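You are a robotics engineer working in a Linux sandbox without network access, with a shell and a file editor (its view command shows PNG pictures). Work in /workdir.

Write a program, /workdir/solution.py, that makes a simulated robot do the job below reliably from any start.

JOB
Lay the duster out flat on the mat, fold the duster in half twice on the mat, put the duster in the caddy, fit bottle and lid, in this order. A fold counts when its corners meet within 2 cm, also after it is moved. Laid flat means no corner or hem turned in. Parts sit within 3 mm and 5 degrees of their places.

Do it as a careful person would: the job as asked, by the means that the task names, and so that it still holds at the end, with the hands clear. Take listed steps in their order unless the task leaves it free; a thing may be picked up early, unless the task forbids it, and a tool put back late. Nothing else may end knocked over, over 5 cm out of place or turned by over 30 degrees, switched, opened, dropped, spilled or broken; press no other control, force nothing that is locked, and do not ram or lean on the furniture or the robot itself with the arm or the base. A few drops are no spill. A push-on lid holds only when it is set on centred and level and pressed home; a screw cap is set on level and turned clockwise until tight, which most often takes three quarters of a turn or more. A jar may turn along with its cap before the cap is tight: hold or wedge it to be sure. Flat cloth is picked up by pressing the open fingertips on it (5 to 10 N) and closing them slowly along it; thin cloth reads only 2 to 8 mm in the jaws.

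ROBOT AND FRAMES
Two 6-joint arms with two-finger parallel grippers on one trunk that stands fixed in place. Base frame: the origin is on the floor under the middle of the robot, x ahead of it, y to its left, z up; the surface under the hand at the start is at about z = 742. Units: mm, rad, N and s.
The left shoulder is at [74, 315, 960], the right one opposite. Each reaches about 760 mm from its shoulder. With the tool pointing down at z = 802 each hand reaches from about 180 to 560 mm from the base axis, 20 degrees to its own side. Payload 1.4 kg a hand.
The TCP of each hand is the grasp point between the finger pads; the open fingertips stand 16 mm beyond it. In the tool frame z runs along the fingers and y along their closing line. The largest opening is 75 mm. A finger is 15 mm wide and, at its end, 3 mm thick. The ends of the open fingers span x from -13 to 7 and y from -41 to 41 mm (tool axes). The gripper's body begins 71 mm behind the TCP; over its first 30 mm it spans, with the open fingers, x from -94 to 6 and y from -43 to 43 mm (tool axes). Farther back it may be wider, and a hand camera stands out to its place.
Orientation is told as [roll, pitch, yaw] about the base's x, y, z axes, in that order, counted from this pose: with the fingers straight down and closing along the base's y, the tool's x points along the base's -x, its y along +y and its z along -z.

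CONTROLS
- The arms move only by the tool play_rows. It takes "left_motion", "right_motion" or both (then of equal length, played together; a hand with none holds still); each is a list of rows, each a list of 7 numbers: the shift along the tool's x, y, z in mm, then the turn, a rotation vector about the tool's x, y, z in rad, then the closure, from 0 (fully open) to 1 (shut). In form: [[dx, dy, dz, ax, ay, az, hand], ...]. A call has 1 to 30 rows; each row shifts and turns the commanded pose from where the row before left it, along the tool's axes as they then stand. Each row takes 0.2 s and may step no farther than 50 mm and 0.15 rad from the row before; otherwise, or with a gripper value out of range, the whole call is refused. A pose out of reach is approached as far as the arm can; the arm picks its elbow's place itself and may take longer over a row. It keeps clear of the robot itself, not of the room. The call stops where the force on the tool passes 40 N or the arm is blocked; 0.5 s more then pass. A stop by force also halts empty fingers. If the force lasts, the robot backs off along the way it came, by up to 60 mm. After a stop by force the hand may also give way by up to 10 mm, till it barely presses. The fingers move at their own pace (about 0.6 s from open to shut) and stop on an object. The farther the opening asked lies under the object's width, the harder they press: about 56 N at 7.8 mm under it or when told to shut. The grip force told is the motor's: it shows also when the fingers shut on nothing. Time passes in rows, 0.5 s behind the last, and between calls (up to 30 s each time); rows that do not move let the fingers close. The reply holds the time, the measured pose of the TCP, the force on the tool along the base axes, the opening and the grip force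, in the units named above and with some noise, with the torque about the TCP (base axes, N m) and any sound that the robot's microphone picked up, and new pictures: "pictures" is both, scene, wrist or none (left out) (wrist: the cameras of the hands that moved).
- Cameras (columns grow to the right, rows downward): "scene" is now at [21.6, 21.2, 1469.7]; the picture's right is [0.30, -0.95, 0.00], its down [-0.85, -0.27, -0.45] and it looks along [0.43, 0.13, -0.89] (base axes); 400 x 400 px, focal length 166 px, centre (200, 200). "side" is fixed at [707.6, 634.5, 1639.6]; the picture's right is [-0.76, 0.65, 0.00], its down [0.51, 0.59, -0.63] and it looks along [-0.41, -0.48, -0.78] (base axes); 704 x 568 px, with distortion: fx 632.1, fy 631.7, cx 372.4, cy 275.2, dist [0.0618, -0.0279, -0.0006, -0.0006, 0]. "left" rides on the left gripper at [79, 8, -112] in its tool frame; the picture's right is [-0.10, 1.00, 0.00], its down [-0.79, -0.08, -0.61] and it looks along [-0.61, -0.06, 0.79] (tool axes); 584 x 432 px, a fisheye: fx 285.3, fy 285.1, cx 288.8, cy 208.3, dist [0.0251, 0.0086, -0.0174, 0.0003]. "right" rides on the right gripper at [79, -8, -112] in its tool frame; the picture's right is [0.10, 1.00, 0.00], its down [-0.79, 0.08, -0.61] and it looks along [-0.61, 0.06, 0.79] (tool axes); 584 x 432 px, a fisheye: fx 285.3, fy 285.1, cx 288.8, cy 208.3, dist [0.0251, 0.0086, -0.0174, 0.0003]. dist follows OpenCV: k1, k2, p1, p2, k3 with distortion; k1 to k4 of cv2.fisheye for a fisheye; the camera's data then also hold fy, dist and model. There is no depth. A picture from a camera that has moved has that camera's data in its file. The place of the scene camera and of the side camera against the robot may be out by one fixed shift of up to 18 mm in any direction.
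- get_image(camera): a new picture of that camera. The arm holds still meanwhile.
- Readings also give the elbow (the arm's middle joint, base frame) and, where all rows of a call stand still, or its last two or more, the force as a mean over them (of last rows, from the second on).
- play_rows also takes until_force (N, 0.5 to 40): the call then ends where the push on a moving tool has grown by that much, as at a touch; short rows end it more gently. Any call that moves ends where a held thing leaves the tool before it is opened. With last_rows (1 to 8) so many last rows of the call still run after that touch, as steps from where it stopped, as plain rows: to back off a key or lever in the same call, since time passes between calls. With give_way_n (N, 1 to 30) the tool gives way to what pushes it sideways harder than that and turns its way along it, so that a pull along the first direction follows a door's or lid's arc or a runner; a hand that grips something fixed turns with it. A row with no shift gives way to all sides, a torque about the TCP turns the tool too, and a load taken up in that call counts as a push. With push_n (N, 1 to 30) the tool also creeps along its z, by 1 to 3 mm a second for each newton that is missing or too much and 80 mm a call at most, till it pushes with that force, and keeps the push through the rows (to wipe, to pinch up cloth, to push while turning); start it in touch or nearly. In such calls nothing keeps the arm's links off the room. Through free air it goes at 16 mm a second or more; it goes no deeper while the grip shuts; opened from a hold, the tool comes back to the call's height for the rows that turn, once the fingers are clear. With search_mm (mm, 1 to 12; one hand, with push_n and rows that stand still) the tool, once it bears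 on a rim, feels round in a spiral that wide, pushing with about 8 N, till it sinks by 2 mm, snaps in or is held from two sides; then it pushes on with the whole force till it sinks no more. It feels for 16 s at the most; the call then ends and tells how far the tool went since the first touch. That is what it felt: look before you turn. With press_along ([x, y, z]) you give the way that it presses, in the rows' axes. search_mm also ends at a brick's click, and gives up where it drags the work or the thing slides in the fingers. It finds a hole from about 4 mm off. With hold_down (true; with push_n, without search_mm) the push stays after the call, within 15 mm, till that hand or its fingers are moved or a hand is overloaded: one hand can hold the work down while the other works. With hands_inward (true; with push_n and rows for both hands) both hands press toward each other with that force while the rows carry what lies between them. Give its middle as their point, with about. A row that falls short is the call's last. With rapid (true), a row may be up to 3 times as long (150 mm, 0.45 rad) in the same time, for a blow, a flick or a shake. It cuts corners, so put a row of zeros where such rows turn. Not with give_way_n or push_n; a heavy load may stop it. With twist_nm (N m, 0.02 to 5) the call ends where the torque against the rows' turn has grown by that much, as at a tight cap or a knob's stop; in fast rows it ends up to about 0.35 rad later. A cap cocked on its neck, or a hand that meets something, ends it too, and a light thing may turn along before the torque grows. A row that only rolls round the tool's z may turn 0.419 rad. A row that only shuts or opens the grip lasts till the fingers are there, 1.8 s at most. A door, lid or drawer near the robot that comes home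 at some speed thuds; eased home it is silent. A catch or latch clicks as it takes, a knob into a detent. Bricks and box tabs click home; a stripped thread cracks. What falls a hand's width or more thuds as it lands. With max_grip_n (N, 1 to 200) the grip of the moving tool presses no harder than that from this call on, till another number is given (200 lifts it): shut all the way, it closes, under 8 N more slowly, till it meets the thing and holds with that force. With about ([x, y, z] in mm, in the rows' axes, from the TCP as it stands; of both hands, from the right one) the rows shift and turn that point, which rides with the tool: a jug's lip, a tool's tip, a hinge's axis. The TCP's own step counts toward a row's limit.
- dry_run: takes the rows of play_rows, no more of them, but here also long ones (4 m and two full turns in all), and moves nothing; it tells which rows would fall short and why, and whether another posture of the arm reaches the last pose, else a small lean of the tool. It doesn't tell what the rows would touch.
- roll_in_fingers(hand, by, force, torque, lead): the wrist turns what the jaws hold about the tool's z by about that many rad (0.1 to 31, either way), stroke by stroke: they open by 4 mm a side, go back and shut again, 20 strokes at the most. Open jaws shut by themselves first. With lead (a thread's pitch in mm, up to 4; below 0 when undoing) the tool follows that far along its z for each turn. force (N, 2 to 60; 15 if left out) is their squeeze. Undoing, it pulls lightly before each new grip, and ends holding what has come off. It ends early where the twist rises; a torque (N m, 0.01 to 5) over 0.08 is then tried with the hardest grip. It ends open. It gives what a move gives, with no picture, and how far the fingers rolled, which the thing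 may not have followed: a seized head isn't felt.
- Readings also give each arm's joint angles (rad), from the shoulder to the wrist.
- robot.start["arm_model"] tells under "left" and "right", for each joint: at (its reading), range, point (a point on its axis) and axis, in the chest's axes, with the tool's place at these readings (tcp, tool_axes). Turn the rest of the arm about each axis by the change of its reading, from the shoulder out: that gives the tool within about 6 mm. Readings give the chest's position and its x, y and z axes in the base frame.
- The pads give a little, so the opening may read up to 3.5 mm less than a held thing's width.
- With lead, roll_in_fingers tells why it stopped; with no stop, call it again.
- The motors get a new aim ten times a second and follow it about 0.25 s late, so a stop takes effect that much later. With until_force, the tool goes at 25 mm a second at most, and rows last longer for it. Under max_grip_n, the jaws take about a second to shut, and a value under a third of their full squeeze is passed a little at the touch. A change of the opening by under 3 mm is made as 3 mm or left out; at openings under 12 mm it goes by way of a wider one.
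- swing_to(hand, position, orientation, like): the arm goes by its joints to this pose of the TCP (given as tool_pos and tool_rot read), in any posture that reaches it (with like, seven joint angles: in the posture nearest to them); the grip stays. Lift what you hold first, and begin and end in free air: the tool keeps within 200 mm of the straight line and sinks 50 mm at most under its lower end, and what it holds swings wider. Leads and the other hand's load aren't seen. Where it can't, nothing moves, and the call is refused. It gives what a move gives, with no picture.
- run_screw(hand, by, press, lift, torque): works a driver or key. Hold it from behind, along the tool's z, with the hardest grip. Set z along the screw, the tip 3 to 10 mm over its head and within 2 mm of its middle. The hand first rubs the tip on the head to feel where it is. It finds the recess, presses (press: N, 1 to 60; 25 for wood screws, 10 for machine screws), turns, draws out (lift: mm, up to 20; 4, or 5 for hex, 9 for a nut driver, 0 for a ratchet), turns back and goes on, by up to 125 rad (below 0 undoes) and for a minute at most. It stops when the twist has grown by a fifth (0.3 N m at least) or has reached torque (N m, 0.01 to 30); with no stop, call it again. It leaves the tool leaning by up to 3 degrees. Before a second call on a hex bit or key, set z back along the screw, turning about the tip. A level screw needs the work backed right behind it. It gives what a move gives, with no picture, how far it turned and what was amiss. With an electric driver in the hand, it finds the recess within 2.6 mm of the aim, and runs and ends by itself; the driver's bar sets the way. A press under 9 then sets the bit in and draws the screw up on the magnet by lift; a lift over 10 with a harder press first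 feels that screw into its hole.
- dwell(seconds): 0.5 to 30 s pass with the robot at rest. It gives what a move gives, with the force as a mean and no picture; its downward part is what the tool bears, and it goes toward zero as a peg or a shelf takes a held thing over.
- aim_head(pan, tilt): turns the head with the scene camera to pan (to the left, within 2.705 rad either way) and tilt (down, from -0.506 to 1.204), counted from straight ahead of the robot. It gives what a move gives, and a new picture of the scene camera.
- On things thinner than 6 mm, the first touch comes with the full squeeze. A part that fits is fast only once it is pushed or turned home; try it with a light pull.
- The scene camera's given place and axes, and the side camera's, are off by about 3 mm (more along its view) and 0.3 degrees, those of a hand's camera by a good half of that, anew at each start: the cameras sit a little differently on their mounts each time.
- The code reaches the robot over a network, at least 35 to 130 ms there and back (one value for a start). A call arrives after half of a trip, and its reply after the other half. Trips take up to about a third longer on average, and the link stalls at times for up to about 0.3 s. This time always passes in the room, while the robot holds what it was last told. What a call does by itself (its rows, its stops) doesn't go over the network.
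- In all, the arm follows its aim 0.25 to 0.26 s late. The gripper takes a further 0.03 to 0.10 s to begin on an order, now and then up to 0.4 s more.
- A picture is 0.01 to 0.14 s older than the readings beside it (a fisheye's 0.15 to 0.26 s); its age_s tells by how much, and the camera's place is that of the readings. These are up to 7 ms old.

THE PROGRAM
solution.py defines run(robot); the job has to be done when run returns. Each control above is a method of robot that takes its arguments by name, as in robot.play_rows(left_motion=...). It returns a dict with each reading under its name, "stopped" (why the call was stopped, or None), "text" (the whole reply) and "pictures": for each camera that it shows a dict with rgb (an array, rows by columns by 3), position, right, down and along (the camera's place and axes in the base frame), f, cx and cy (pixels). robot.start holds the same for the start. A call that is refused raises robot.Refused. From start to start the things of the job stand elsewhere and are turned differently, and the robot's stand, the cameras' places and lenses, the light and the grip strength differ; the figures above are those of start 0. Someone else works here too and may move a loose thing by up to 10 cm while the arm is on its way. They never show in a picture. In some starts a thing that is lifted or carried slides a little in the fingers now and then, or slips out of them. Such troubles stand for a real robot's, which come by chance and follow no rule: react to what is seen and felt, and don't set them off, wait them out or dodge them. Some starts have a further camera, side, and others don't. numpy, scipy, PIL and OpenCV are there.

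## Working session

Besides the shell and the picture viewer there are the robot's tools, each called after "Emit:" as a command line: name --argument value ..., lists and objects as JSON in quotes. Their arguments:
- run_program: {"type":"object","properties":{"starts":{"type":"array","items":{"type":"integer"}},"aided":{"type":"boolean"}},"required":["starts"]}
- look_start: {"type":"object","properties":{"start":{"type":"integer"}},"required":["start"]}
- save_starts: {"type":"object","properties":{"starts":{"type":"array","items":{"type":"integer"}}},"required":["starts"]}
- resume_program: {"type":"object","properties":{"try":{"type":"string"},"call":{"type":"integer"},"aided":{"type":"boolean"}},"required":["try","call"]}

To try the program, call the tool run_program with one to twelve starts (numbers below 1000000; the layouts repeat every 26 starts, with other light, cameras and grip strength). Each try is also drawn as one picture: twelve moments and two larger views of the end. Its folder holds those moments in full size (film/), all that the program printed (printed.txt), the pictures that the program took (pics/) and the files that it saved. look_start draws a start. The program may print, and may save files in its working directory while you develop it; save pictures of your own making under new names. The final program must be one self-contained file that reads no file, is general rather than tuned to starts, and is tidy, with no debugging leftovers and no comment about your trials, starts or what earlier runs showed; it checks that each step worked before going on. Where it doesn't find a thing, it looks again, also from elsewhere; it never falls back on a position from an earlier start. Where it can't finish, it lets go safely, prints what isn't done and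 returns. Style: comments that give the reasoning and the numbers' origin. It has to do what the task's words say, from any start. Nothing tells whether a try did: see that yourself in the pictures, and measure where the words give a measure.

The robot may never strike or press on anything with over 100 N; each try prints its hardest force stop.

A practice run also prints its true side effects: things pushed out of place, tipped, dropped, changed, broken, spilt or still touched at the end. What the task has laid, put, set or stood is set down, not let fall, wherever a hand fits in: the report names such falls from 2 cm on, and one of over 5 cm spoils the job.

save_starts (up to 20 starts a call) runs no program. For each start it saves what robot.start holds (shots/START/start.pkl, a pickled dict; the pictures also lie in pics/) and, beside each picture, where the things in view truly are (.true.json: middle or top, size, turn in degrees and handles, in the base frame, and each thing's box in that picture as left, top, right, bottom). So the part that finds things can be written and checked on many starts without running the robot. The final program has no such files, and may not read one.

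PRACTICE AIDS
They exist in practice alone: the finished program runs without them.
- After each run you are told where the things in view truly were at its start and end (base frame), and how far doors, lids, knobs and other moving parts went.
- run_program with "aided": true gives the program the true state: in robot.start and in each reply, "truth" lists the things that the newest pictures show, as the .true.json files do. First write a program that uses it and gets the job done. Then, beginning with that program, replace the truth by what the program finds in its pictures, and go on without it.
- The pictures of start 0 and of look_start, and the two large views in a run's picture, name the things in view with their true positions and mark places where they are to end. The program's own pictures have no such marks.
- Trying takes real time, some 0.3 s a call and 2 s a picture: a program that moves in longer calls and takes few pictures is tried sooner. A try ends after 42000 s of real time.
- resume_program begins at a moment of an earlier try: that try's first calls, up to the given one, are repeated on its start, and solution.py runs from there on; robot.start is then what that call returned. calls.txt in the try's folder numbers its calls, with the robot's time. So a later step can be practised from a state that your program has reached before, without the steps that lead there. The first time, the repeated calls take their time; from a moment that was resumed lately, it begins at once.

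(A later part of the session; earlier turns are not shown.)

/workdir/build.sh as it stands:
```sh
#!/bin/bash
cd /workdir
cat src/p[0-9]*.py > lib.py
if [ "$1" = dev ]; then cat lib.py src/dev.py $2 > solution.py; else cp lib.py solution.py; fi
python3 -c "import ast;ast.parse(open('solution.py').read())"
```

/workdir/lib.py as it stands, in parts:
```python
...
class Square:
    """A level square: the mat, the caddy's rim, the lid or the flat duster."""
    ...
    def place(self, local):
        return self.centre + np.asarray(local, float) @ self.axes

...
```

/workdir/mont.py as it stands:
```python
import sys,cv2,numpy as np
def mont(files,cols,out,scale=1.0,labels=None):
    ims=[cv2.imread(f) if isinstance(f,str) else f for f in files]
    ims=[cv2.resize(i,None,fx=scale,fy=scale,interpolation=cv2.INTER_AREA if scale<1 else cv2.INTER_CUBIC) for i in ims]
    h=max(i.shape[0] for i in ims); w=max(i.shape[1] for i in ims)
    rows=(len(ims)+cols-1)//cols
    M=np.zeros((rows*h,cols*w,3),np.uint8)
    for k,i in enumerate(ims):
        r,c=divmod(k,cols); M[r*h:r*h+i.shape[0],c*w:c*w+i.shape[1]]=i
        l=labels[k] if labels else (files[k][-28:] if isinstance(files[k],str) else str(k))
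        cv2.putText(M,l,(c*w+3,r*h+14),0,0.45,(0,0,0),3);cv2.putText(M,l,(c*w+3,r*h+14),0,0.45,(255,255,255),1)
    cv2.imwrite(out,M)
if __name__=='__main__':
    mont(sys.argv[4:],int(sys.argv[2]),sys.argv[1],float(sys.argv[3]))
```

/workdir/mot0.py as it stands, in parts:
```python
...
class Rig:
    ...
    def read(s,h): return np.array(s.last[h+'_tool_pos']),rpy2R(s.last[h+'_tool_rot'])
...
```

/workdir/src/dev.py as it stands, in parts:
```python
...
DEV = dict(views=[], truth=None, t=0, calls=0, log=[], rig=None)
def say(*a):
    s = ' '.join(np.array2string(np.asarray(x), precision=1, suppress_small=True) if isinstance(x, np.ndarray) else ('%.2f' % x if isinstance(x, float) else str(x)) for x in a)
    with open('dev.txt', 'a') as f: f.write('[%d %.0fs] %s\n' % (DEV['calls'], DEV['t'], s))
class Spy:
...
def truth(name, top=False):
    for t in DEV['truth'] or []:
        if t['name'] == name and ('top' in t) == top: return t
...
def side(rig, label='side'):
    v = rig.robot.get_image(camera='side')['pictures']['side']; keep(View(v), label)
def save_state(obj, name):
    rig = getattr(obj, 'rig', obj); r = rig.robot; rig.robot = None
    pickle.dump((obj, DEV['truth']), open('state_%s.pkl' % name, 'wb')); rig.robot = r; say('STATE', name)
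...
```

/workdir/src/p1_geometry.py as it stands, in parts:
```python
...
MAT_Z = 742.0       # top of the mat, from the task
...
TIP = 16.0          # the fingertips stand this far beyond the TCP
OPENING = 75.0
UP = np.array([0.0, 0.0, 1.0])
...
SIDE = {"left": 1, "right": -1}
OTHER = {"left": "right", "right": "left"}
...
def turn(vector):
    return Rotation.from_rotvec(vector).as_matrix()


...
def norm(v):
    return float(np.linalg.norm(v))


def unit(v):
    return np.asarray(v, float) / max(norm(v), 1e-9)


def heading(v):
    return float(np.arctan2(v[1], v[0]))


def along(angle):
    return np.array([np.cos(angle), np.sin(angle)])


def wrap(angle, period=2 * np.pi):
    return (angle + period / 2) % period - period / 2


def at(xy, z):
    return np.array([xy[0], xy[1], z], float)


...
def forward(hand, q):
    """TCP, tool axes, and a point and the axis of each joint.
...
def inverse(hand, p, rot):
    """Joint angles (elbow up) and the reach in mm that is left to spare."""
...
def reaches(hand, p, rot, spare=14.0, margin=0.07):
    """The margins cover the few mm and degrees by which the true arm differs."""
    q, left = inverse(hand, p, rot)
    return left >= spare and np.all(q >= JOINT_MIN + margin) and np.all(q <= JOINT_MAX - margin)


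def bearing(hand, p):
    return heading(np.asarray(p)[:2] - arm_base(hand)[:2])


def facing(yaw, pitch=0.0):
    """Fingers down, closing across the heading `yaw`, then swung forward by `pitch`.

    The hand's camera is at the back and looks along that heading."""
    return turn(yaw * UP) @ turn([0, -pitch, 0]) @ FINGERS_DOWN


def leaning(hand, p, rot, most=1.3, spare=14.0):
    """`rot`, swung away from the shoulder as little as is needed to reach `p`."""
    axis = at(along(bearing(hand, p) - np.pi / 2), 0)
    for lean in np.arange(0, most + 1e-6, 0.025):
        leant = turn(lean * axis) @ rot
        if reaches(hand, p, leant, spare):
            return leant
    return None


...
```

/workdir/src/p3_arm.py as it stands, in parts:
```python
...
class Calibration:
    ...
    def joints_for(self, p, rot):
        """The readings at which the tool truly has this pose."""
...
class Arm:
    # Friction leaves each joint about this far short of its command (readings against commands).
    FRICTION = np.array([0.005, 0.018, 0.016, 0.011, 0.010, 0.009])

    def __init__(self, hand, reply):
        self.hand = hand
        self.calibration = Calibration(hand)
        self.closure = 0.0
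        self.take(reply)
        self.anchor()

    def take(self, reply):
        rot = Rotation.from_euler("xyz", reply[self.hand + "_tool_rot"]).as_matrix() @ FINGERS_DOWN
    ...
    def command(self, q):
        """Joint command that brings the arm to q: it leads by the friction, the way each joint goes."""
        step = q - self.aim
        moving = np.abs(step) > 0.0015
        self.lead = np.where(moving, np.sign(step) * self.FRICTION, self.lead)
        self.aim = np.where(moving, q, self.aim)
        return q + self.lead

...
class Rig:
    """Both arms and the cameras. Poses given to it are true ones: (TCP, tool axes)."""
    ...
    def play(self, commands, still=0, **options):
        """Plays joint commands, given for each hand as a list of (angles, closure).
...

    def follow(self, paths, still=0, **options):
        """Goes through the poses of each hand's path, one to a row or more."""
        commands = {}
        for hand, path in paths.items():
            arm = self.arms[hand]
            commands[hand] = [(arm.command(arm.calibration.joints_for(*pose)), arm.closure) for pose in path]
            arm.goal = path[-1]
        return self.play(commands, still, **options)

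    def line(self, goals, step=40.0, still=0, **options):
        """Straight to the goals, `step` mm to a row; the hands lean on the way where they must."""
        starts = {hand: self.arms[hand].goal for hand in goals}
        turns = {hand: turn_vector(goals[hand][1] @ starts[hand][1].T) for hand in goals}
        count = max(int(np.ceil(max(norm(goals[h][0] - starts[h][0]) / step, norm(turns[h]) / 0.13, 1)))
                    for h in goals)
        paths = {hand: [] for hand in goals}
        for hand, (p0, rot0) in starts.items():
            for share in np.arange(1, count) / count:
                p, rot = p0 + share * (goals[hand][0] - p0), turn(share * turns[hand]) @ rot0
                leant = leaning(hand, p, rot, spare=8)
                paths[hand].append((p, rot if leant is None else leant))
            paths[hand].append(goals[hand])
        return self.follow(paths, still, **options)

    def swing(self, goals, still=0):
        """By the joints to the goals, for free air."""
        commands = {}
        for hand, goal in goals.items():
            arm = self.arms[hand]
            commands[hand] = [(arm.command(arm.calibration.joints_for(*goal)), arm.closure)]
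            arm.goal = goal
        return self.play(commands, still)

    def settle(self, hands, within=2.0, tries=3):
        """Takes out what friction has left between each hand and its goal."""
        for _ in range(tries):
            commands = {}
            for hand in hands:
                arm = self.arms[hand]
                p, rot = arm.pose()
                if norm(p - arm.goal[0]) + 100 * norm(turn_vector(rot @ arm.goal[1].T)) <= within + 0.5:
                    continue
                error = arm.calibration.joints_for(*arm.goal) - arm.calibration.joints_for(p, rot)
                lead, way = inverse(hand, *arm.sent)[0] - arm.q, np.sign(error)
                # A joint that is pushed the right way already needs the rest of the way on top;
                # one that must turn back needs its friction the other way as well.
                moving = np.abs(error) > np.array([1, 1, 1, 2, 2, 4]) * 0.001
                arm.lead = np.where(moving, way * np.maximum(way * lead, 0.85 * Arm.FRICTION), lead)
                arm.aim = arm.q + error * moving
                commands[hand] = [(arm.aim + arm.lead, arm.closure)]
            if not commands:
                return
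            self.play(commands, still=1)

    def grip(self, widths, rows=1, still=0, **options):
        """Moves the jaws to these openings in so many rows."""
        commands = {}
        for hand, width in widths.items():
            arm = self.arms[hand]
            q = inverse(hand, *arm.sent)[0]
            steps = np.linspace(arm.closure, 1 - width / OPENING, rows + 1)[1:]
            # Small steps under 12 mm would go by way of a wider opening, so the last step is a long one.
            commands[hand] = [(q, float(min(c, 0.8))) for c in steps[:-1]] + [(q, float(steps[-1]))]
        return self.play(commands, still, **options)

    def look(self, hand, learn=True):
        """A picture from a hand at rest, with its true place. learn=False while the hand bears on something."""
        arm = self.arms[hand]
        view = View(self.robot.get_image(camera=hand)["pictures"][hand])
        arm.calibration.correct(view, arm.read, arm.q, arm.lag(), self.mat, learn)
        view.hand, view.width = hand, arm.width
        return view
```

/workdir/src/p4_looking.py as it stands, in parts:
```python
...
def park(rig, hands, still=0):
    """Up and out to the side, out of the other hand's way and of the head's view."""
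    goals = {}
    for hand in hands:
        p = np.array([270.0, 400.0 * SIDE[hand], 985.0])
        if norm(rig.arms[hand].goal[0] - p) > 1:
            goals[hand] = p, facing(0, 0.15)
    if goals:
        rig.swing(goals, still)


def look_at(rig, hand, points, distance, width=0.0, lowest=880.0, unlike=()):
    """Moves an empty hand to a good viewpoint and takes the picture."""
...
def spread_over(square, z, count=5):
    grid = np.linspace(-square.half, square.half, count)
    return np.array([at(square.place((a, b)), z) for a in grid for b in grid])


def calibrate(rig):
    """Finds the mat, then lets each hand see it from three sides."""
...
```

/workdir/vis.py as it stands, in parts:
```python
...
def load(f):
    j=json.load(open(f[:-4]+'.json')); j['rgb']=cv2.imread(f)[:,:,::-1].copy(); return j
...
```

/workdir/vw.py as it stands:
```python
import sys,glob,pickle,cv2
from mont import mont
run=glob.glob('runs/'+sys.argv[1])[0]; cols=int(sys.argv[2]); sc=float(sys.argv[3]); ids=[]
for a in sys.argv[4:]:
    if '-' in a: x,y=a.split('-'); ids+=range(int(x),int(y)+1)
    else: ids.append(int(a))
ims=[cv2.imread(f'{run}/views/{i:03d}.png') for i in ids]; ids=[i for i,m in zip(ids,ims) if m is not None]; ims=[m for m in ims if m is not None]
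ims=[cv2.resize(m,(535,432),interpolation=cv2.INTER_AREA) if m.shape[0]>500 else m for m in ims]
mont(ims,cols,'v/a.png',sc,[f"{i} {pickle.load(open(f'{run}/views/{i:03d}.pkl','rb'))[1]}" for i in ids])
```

View /workdir/v/a.png

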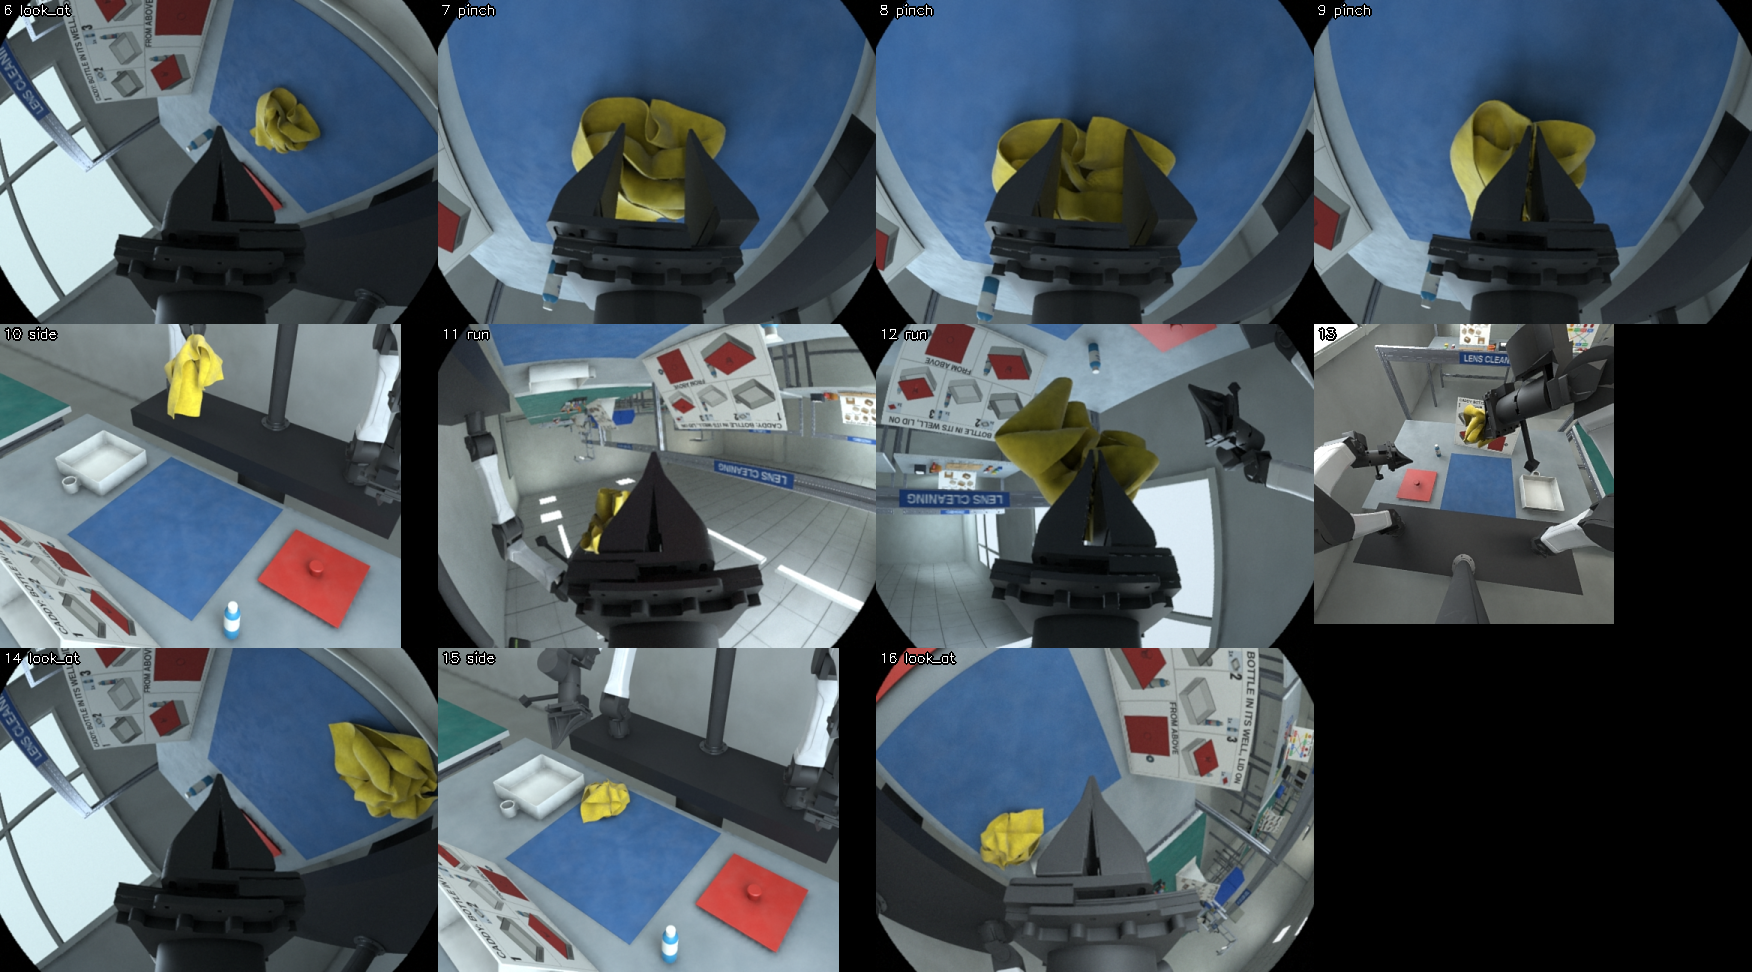

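```bash
cd /workdir; ls -l --time-style=full-iso runs/007_start3/views/*.png | awk '{print $7,$9}' | cut -c1-8,38- | tr '\n' ' '; echo; ls -ld --time-style=full-iso runs/00[457]*/{solution.py,log.pkl,film.png,printed.txt} 2>/dev/null | awk '{print $7,$9}'| cut -c1-8,19-; ls -l --time-style=full-iso runs/005_start3/pics/*.png | awk '{print $7,$9}' | cut -c1-8,40- | tail -22 | tr '\n' ' '
```

```text
21:17:20ews/000.png 21:17:30ews/001.png 21:17:38ews/002.png 21:18:02ews/003.png 21:18:14ews/004.png 21:18:25ews/005.png 21:18:41ews/006.png 21:18:52ews/007.png 21:19:21ews/008.png 21:21:08ews/009.png 21:21:55ews/010.png 21:22:34ews/011.png 21:22:39ews/012.png 21:22:43ews/013.png 21:26:45ews/014.png 21:26:47ews/015.png 21:27:13ews/016.png 
00:00:00 runs/004_start0/film.png
20:51:31 runs/004_start0/log.pkl
20:51:27 runs/004_start0/printed.txt
20:45:56 runs/004_start0/solution.py
00:00:00 runs/004_start11/film.png
20:51:14 runs/004_start11/log.pkl
20:51:10 runs/004_start11/printed.txt
20:45:53 runs/004_start11/solution.py
00:00:00 runs/004_start14/film.png
20:51:38 runs/004_start14/log.pkl
20:51:35 runs/004_start14/printed.txt
20:45:55 runs/004_start14/solution.py
00:00:00 runs/005_start3/film.png
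21:04:42 runs/005_start3/log.pkl
21:06:45 runs/005_start3/printed.txt
20:54:22 runs/005_start3/solution.py
00:00:00 runs/005_start5/film.png
21:04:17 runs/005_start5/log.pkl
21:07:27 runs/005_start5/printed.txt
20:54:25 runs/005_start5/solution.py
00:00:00 runs/005_start8/film.png
21:04:36 runs/005_start8/log.pkl
21:06:24 runs/005_start8/printed.txt
20:54:21 runs/005_start8/solution.py
00:00:00 runs/007_start3/film.png
21:27:29 runs/007_start3/printed.txt
21:17:03 runs/007_start3/solution.py
00:00:00/134_left.png 00:00:00/137_left.png 00:00:00/139_left.png 00:00:00/141_left.png 00:00:00/143_left.png 00:00:00/146_left.png 00:00:00/148_left.png 00:00:00/150_left.png 00:00:00/153_left.png 00:00:00/155_right.png 00:00:00/156_right.png 00:00:00/158_right.png 00:00:00/161_right.png 00:00:00/161_scene.png 00:00:00/162_left.png 00:00:00/163_right.png 00:00:00/163_scene.png 00:00:00/164_left.png 00:00:00/165_right.png 00:00:00/165_scene.png 00:00:00/166_left.png 00:00:00/167_side.png 
```

```bash
cd /workdir
python3 -c "
import cv2,numpy as np
a=cv2.imread('runs/007_start3/views/014.png')[70:250,420:584]; b=cv2.imread('runs/007_start3/views/007.png')[110:290,165:400]; c=cv2.imread('runs/005_start3/pics/155_right.png')[0:180,185:375]
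cv2.imwrite('v/a.png',cv2.resize(np.hstack([a,b,c]),None,fx=3,fy=3,interpolation=cv2.INTER_CUBIC))"
```

```text
(no output)
```

View /workdir/v/a.png

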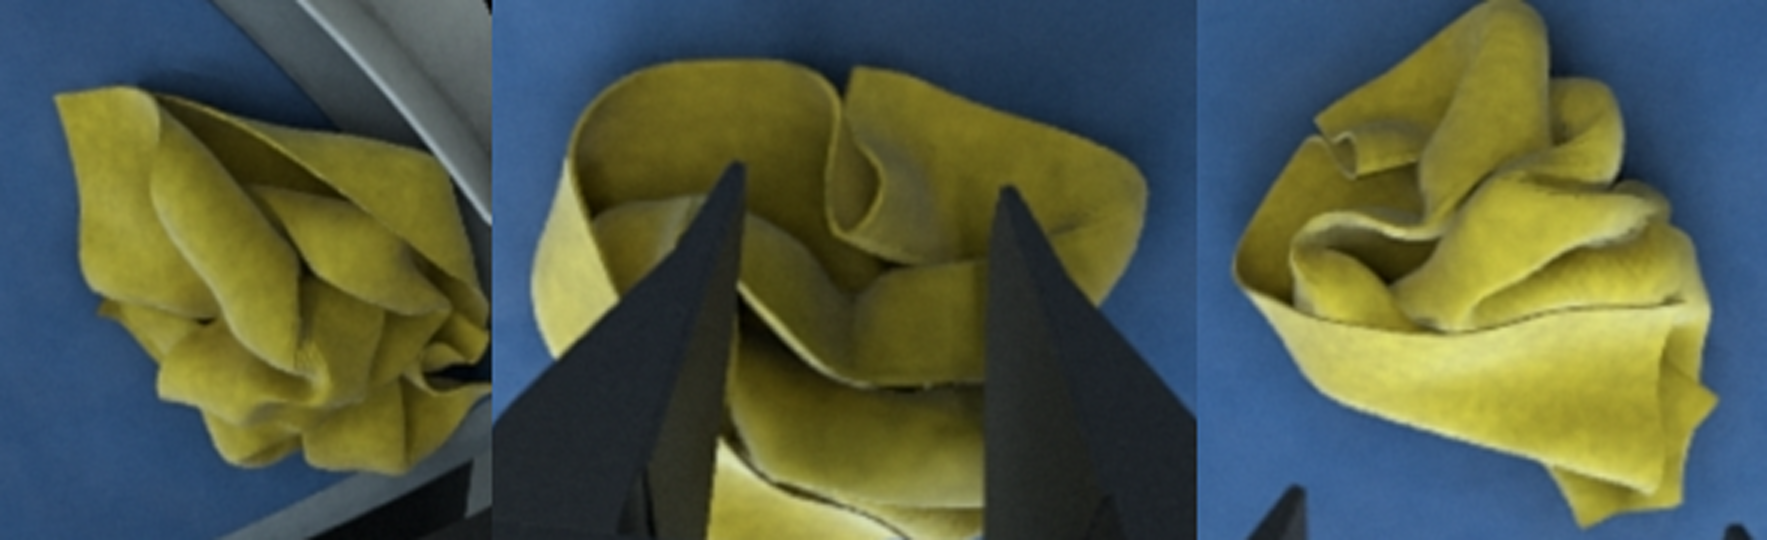

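```bash
cd /workdir && python3 - <<'E'
s=open('src/p1_geometry.py').read()
a=s.index("def leaning(")
s=s[:a]+'''class Stance:
    """Where the middle of the fingertips is (x = -3, z = 16 in the tool) and how the hand faces."""

    def __init__(self, tips, yaw, pitch=0.0):
        self.tips, self.yaw, self.pitch = np.array(tips, float), float(yaw), float(pitch)

    def moved(self, shift):
        return Stance(self.tips + shift, self.yaw, self.pitch)

    def raised_to(self, z):
        return Stance(at(self.tips, z), self.yaw, self.pitch)

    def leant(self, hand, lean):
        rot = turn(at(lean * along(bearing(hand, self.tips) - np.pi / 2), 0)) @ facing(self.yaw, self.pitch)
        return self.tips - rot @ (-3, 0, TIP), rot

    def lean(self, hand):
        """How far the hand must swing away from its shoulder to get there; None if it cannot."""
        for high in np.arange(0, 1.75, 0.1):
            if reaches(hand, *self.leant(hand, high)):
                low = max(high - 0.1, 0)
                for _ in range(5 if high else 0):
                    middle = (low + high) / 2
                    low, high = (low, middle) if reaches(hand, *self.leant(hand, middle)) else (middle, high)
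                return high
        return None

    def pose(self, hand):
        lean = self.lean(hand)
        if lean is None:    # as near as the arm gets
            lean = max(np.arange(0, 1.55, 0.1), key=lambda a: inverse(hand, *self.leant(hand, a))[1])
        return self.leant(hand, lean)


def wrist_yaw(hand, tips, yaw, most=1.8):
    """The yaw nearest to `yaw` that the last joint allows at this place."""
    home = bearing(hand, tips)
    return home + float(np.clip(wrap(yaw - home), -most, most))
'''
open('src/p1_geometry.py','w').write(s)
s=open('src/p3_arm.py').read()
a=s.index("    def follow("); b=s.index("    def settle(")
s=s[:a]+'''    def follow(self, paths, still=0, **options):
        """Goes through the poses of each hand's path by the joints, a row or more to each."""
        commands = {}
        for hand, path in paths.items():
            arm = self.arms[hand]
            commands[hand] = [(arm.command(arm.calibration.joints_for(*pose)), arm.closure) for pose in path]
            arm.goal = path[-1]
        return self.play(commands, still, **options)

    def swing(self, goals, still=0):
        """By the joints to these poses or stances, for free air."""
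        for hand, goal in goals.items():
            self.arms[hand].stance = goal if isinstance(goal, Stance) else None
        return self.follow({hand: [goal.pose(hand) if isinstance(goal, Stance) else goal]
                            for hand, goal in goals.items()}, still)

    def line(self, *legs, still=0, **options):
        """Straight from stance to stance; each leg is ({hand: stance}, mm to a row)."""
        paths = {hand: [] for hand in legs[0][0]}
        for goals, step in legs:
            # The yaw is counted from the arm's bearing, so it never passes the last joint's end stops.
            ends = {hand: [np.r_[s.tips, wrap(s.yaw - bearing(hand, s.tips)), s.pitch]
                           for s in (self.arms[hand].stance, goal)] for hand, goal in goals.items()}
            count = int(np.ceil(max(max(norm((b - a)[:3]) / step, norm((b - a)[3:]) / 0.12, 1)
                                    for a, b in ends.values())))
            for hand, (a, b) in ends.items():
                for x in np.linspace(a, b, count + 1)[1:]:
                    paths[hand].append(Stance(x[:3], x[3] + bearing(hand, x), x[4]).pose(hand))
                self.arms[hand].stance = goals[hand]
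        return self.follow(paths, still, **options)

    def press(self, hands, force, still=1):
        """Leans the fingertips on what is under them, by bending the soft joints just so far."""
        commands = {}
        for hand in hands:
            arm = self.arms[hand]
            q = arm.calibration.joints_for(*arm.goal)
            p, rot, points, axes = forward(hand, q)
            torque = np.cross(axes, p + rot @ (-3, 0, TIP) - points) @ (-force * UP) / 1000
            commands[hand] = [(arm.command(q + share * torque / Arm.STIFFNESS), arm.closure) for share in (0.5, 1)]
        return self.play(commands, still)

'''+s[b:]
s=s.replace("""0.011, 0.010, 0.009])
""","""0.011, 0.010, 0.009])
    STIFFNESS = np.array([80.0, 80.0, 80.0, 10.0, 10.0, 10.0])   # N m / rad; agrees with the force readings
""")
s=s.replace("        self.closure = 0.0\n","        self.closure, self.stance = 0.0, None\n")
s=s.replace("""            commands[hand] = [(q, float(min(c, 0.8))) for c in steps[:-1]] + [(q, float(steps[-1]))]
""","""            steps[:-1] = np.minimum(steps[:-1], 0.8)
            # A row that only works the jaws may last 1.8 s; with a hair of roll it lasts 0.2 s.
            commands[hand] = [(q + (0, 0, 0, 0, 0, 0.002 * ((rows - i) % 2 == 0)), float(c)) for i, c in enumerate(steps)]
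""")
open('src/p3_arm.py','w').write(s)
s=open('src/p4_looking.py').read()
s=s.replace("""        p = np.array([270.0, 400.0 * SIDE[hand], 985.0])
        if norm(rig.arms[hand].goal[0] - p) > 1:
            goals[hand] = p, facing(0, 0.15)
""","""        rest, now = Stance((280, 400 * SIDE[hand], 965), 0, 0.15), rig.arms[hand].stance
        if now is None or norm(now.tips - rest.tips) > 1:
            goals[hand] = rest
""")
open('src/p4_looking.py','w').write(s)
s=open('src/dev.py').read()
a=s.index("def save_state")
s=s[:a]+'''def _flat(o):
    if isinstance(o, Spy): return None
    if type(o).__name__ in globals() and hasattr(o, '__dict__'): return ('__obj__', type(o).__name__, _flat(o.__dict__))
    if isinstance(o, dict): return {k: _flat(v) for k, v in o.items()}
    if isinstance(o, (list, tuple)): return type(o)(_flat(v) for v in o)
    return o
def _unflat(o):
    if isinstance(o, tuple) and len(o) == 3 and isinstance(o[0], str) and o[0] == '__obj__':
        x = object.__new__(globals()[o[1]]); x.__dict__.update(_unflat(o[2])); return x
    if isinstance(o, dict): return {k: _unflat(v) for k, v in o.items()}
    if isinstance(o, (list, tuple)): return type(o)(_unflat(v) for v in o)
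    return o
def save_state(obj, name):
    pickle.dump((_flat(obj), DEV['truth']), open('state_%s.pkl' % name, 'wb')); say('STATE', name)
def load_state(path, robot):
    obj, DEV['truth'] = pickle.load(open(path, 'rb')); obj = _unflat(obj); getattr(obj, 'rig', obj).robot = robot; return obj
'''
open('src/dev.py','w').write(s)
E
cat > e3.py <<'E'
def grasp(hand,xy,yaw,free=0.6,z=MAT_Z,flip=0.0):
    best=(np.inf,None)
    for dy in np.arange(-free,free+.01,.1):
        for k,y in enumerate((yaw+dy,yaw+dy+np.pi)):
            for pitch in np.arange(-.6,.71,.05):
                c=abs(pitch)*1.5+abs(dy)+0.1*abs(wrap(y-bearing(hand,xy)))+flip*k
                if c>=best[0]: continue
                s=Stance(at(xy,z),y,pitch)
                if reaches(hand,*s.leant(hand,0)) and reaches(hand,*s.moved(25*UP).leant(hand,0)): best=(c,s)
    return best[1]
def pinch(rig,G,opening=45,force=6):
    for h in G: rig.arms[h].closure=1-opening/OPENING
    up=lambda dz:{h:s.moved(dz*UP) for h,s in G.items()}
    rig.swing({h:s.raised_to(880) for h,s in G.items()})
    rig.line((up(45),30),still=3)
    for h in G: rig.look(h)
    rig.line((up(10),15),still=1); rig.settle(G,2.0,1); rig.line((up(2),10))
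    if force: rig.press(G,force)
    for h in G: say('press err',rig.arms[h].pose()[0]-rig.arms[h].goal[0],rig.arms[h].force)
    rig.grip({h:0 for h in G},rows=5,still=1)
    rig.line((up(50),15),still=1)
    for h in G: rig.look(h); say('width',rig.arms[h].width)
    return all(rig.arms[h].width>.5 for h in G)
def release(rig,hands):
    rig.grip({h:32 for h in hands},rows=2,still=1)
    rig.line(({h:rig.arms[h].stance.moved(40*UP) for h in hands},15),({h:rig.arms[h].stance.raised_to(880) for h in hands},40))
def overview(rig,h,n=2,keep_other=False,c=None):
    if not keep_other: park(rig,[OTHER[h]])
    vs=[]
    for i in range(n): vs.append(look_at(rig,h,spread_over(Square(rig.mat.centre+(-40,0) if c is None else c,0,160),MAT_Z),370,unlike=vs))
def S(h,xy,z,yaw,pitch=0): return Stance(at(xy,z),wrist_yaw(h,xy,yaw),pitch)
def run(robot):
    robot=Spy(robot); rig=Rig(robot); calibrate(rig)
    off=rig.mat.centre-truth('mat',True)['top'][:2]; say('mat off',off,rig.mat.yaw)
    C=lambda:np.array(truth('duster')['own_corners'])+at(off,0)
    mid=lambda:np.array(truth('duster')['centre'])[:2]+off
    var=int(os.getcwd().split('start')[-1]); m=rig.mat.centre
    h='left' if m[1]>40 else 'right'; o=OTHER[h]; sd=SIDE[h]; x=m[0]-80
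    say('STEP heap',h,var)
    for dz in (28,40):
        g=grasp(h,mid(),bearing(h,mid()),z=truth('duster')['top_z']-dz)
        if pinch(rig,{h:g},50,0): break
    top=S(h,(x,m[1]+sd*130),1070,bearing(h,(x,m[1])))
    rig.line(({h:top},35))
    if var%2:
        rig.line(*[({h:top.moved(UP*z)},50) for z in (-45,0,-45,0,-45,0)],still=1)
    side(rig); L=1070-C()[:,2].min(); say('hang',L)
    z1=min(1070,MAT_Z+L+10)
    rig.line(({h:top.raised_to(z1)},35),({h:S(h,(x,m[1]+sd*(130-L*.95)),780,top.yaw)},30))
    release(rig,[h]); overview(rig,h)
    say('STEP corner')
    c=C(); i=int(np.argmax(c[:,1]*sd)); d=unit(mid()-c[i,:2])
    if not pinch(rig,{h:grasp(h,c[i,:2]+d*18,heading(d),flip=.3)}): return
    y0=rig.arms[h].stance.yaw; rel=(0,np.pi/2,np.pi)[(var//2)%3]
    yaw=-sd*(np.pi/2-rel); say('rel',rel,'pinched facing in',float(np.cos(y0-heading(d))))
    rig.line(({h:S(h,(x,m[1]),1000,y0)},35),({h:S(h,(x,m[1]-sd*200),1190,yaw)},35),still=3); side(rig)
    c=C(); say('diag',norm(c[i]-c[(i+2)%4]),norm(c[i]-c[(i+1)%4]),norm(c[i]-c[(i-1)%4]))
    rig.line(({h:S(h,(x,m[1]+sd*190),800,yaw)},30),still=1)
    side(rig); overview(rig,o,2,True,np.array([x,m[1]-sd*70]))
    say('STEP second')
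    c=C(); j=max(((i+1)%4,(i-1)%4),key=lambda j:abs(c[j,0]-mid()[0])); d=unit(mid()-c[j,:2])
    g=grasp(o,c[j,:2]+d*14,heading(d),z=max(MAT_Z,c[j,2]-10))
    if g is None or not pinch(rig,{o:g},36,6 if c[j,2]<752 else 0): return
    side_len=300; yc=np.clip(0,m[1]-40,m[1]+40)
    both=lambda x,z,w,yaw,pitch=0:{k:S(k,(x,yc+SIDE[k]*w/2),z,SIDE[k]*yaw,pitch) for k in SIDE}
    x0=max(m[0]-200,230); x1=m[0]+105
    rig.line((both(x0+60,900,230,0),30),(both(x0,1060,250,0),30),still=2); side(rig); c=C(); say('edge',norm(c[i]-c[j]),norm(c[(i+2)%4]-c[(j+2)%4]),rig.arms[h].force)
    rig.line((both(x0,1060,275,0),10),still=2); side(rig); c=C(); say('edge',norm(c[i]-c[j]),norm(c[(i+2)%4]-c[(j+2)%4]),rig.arms[h].force)
    rig.line((both(x1-30,765,275,0.3),30),(both(x1,750,275,0.4),15),still=1); side(rig)
    release(rig,SIDE); overview(rig,h); side(rig)
    park(rig,SIDE,2); save_state(rig,'a')
E
./build.sh dev e3.py
```

```text
(no output)
```

```bash
cd /workdir && ls && cat build.sh && wc -l src/*.py e3.py solution.py
```

```text
build.sh
caldata.pkl
e1.py
e2.py
e3.py
kin.py
lib.py
mont.py
mot0.py
pics
runs
shots
show_truth.py
solution.py
src
start0
t1.py
t2.py
t3.py
t4.py
t5.py
t6.py
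t7.py
t8.py
t9.py
v
vis.py
vw.py
#!/bin/bash
cd /workdir
cat src/p[0-9]*.py > lib.py
if [ "$1" = dev ]; then cat lib.py src/dev.py $2 > solution.py; else cp lib.py solution.py; fi
python3 -c "import ast;ast.parse(open('solution.py').read())"
   56 src/dev.py
  170 src/p1_geometry.py
  143 src/p2_camera.py
  285 src/p3_arm.py
  118 src/p4_looking.py
   71 e3.py
  843 solution.py
 1686 total
```

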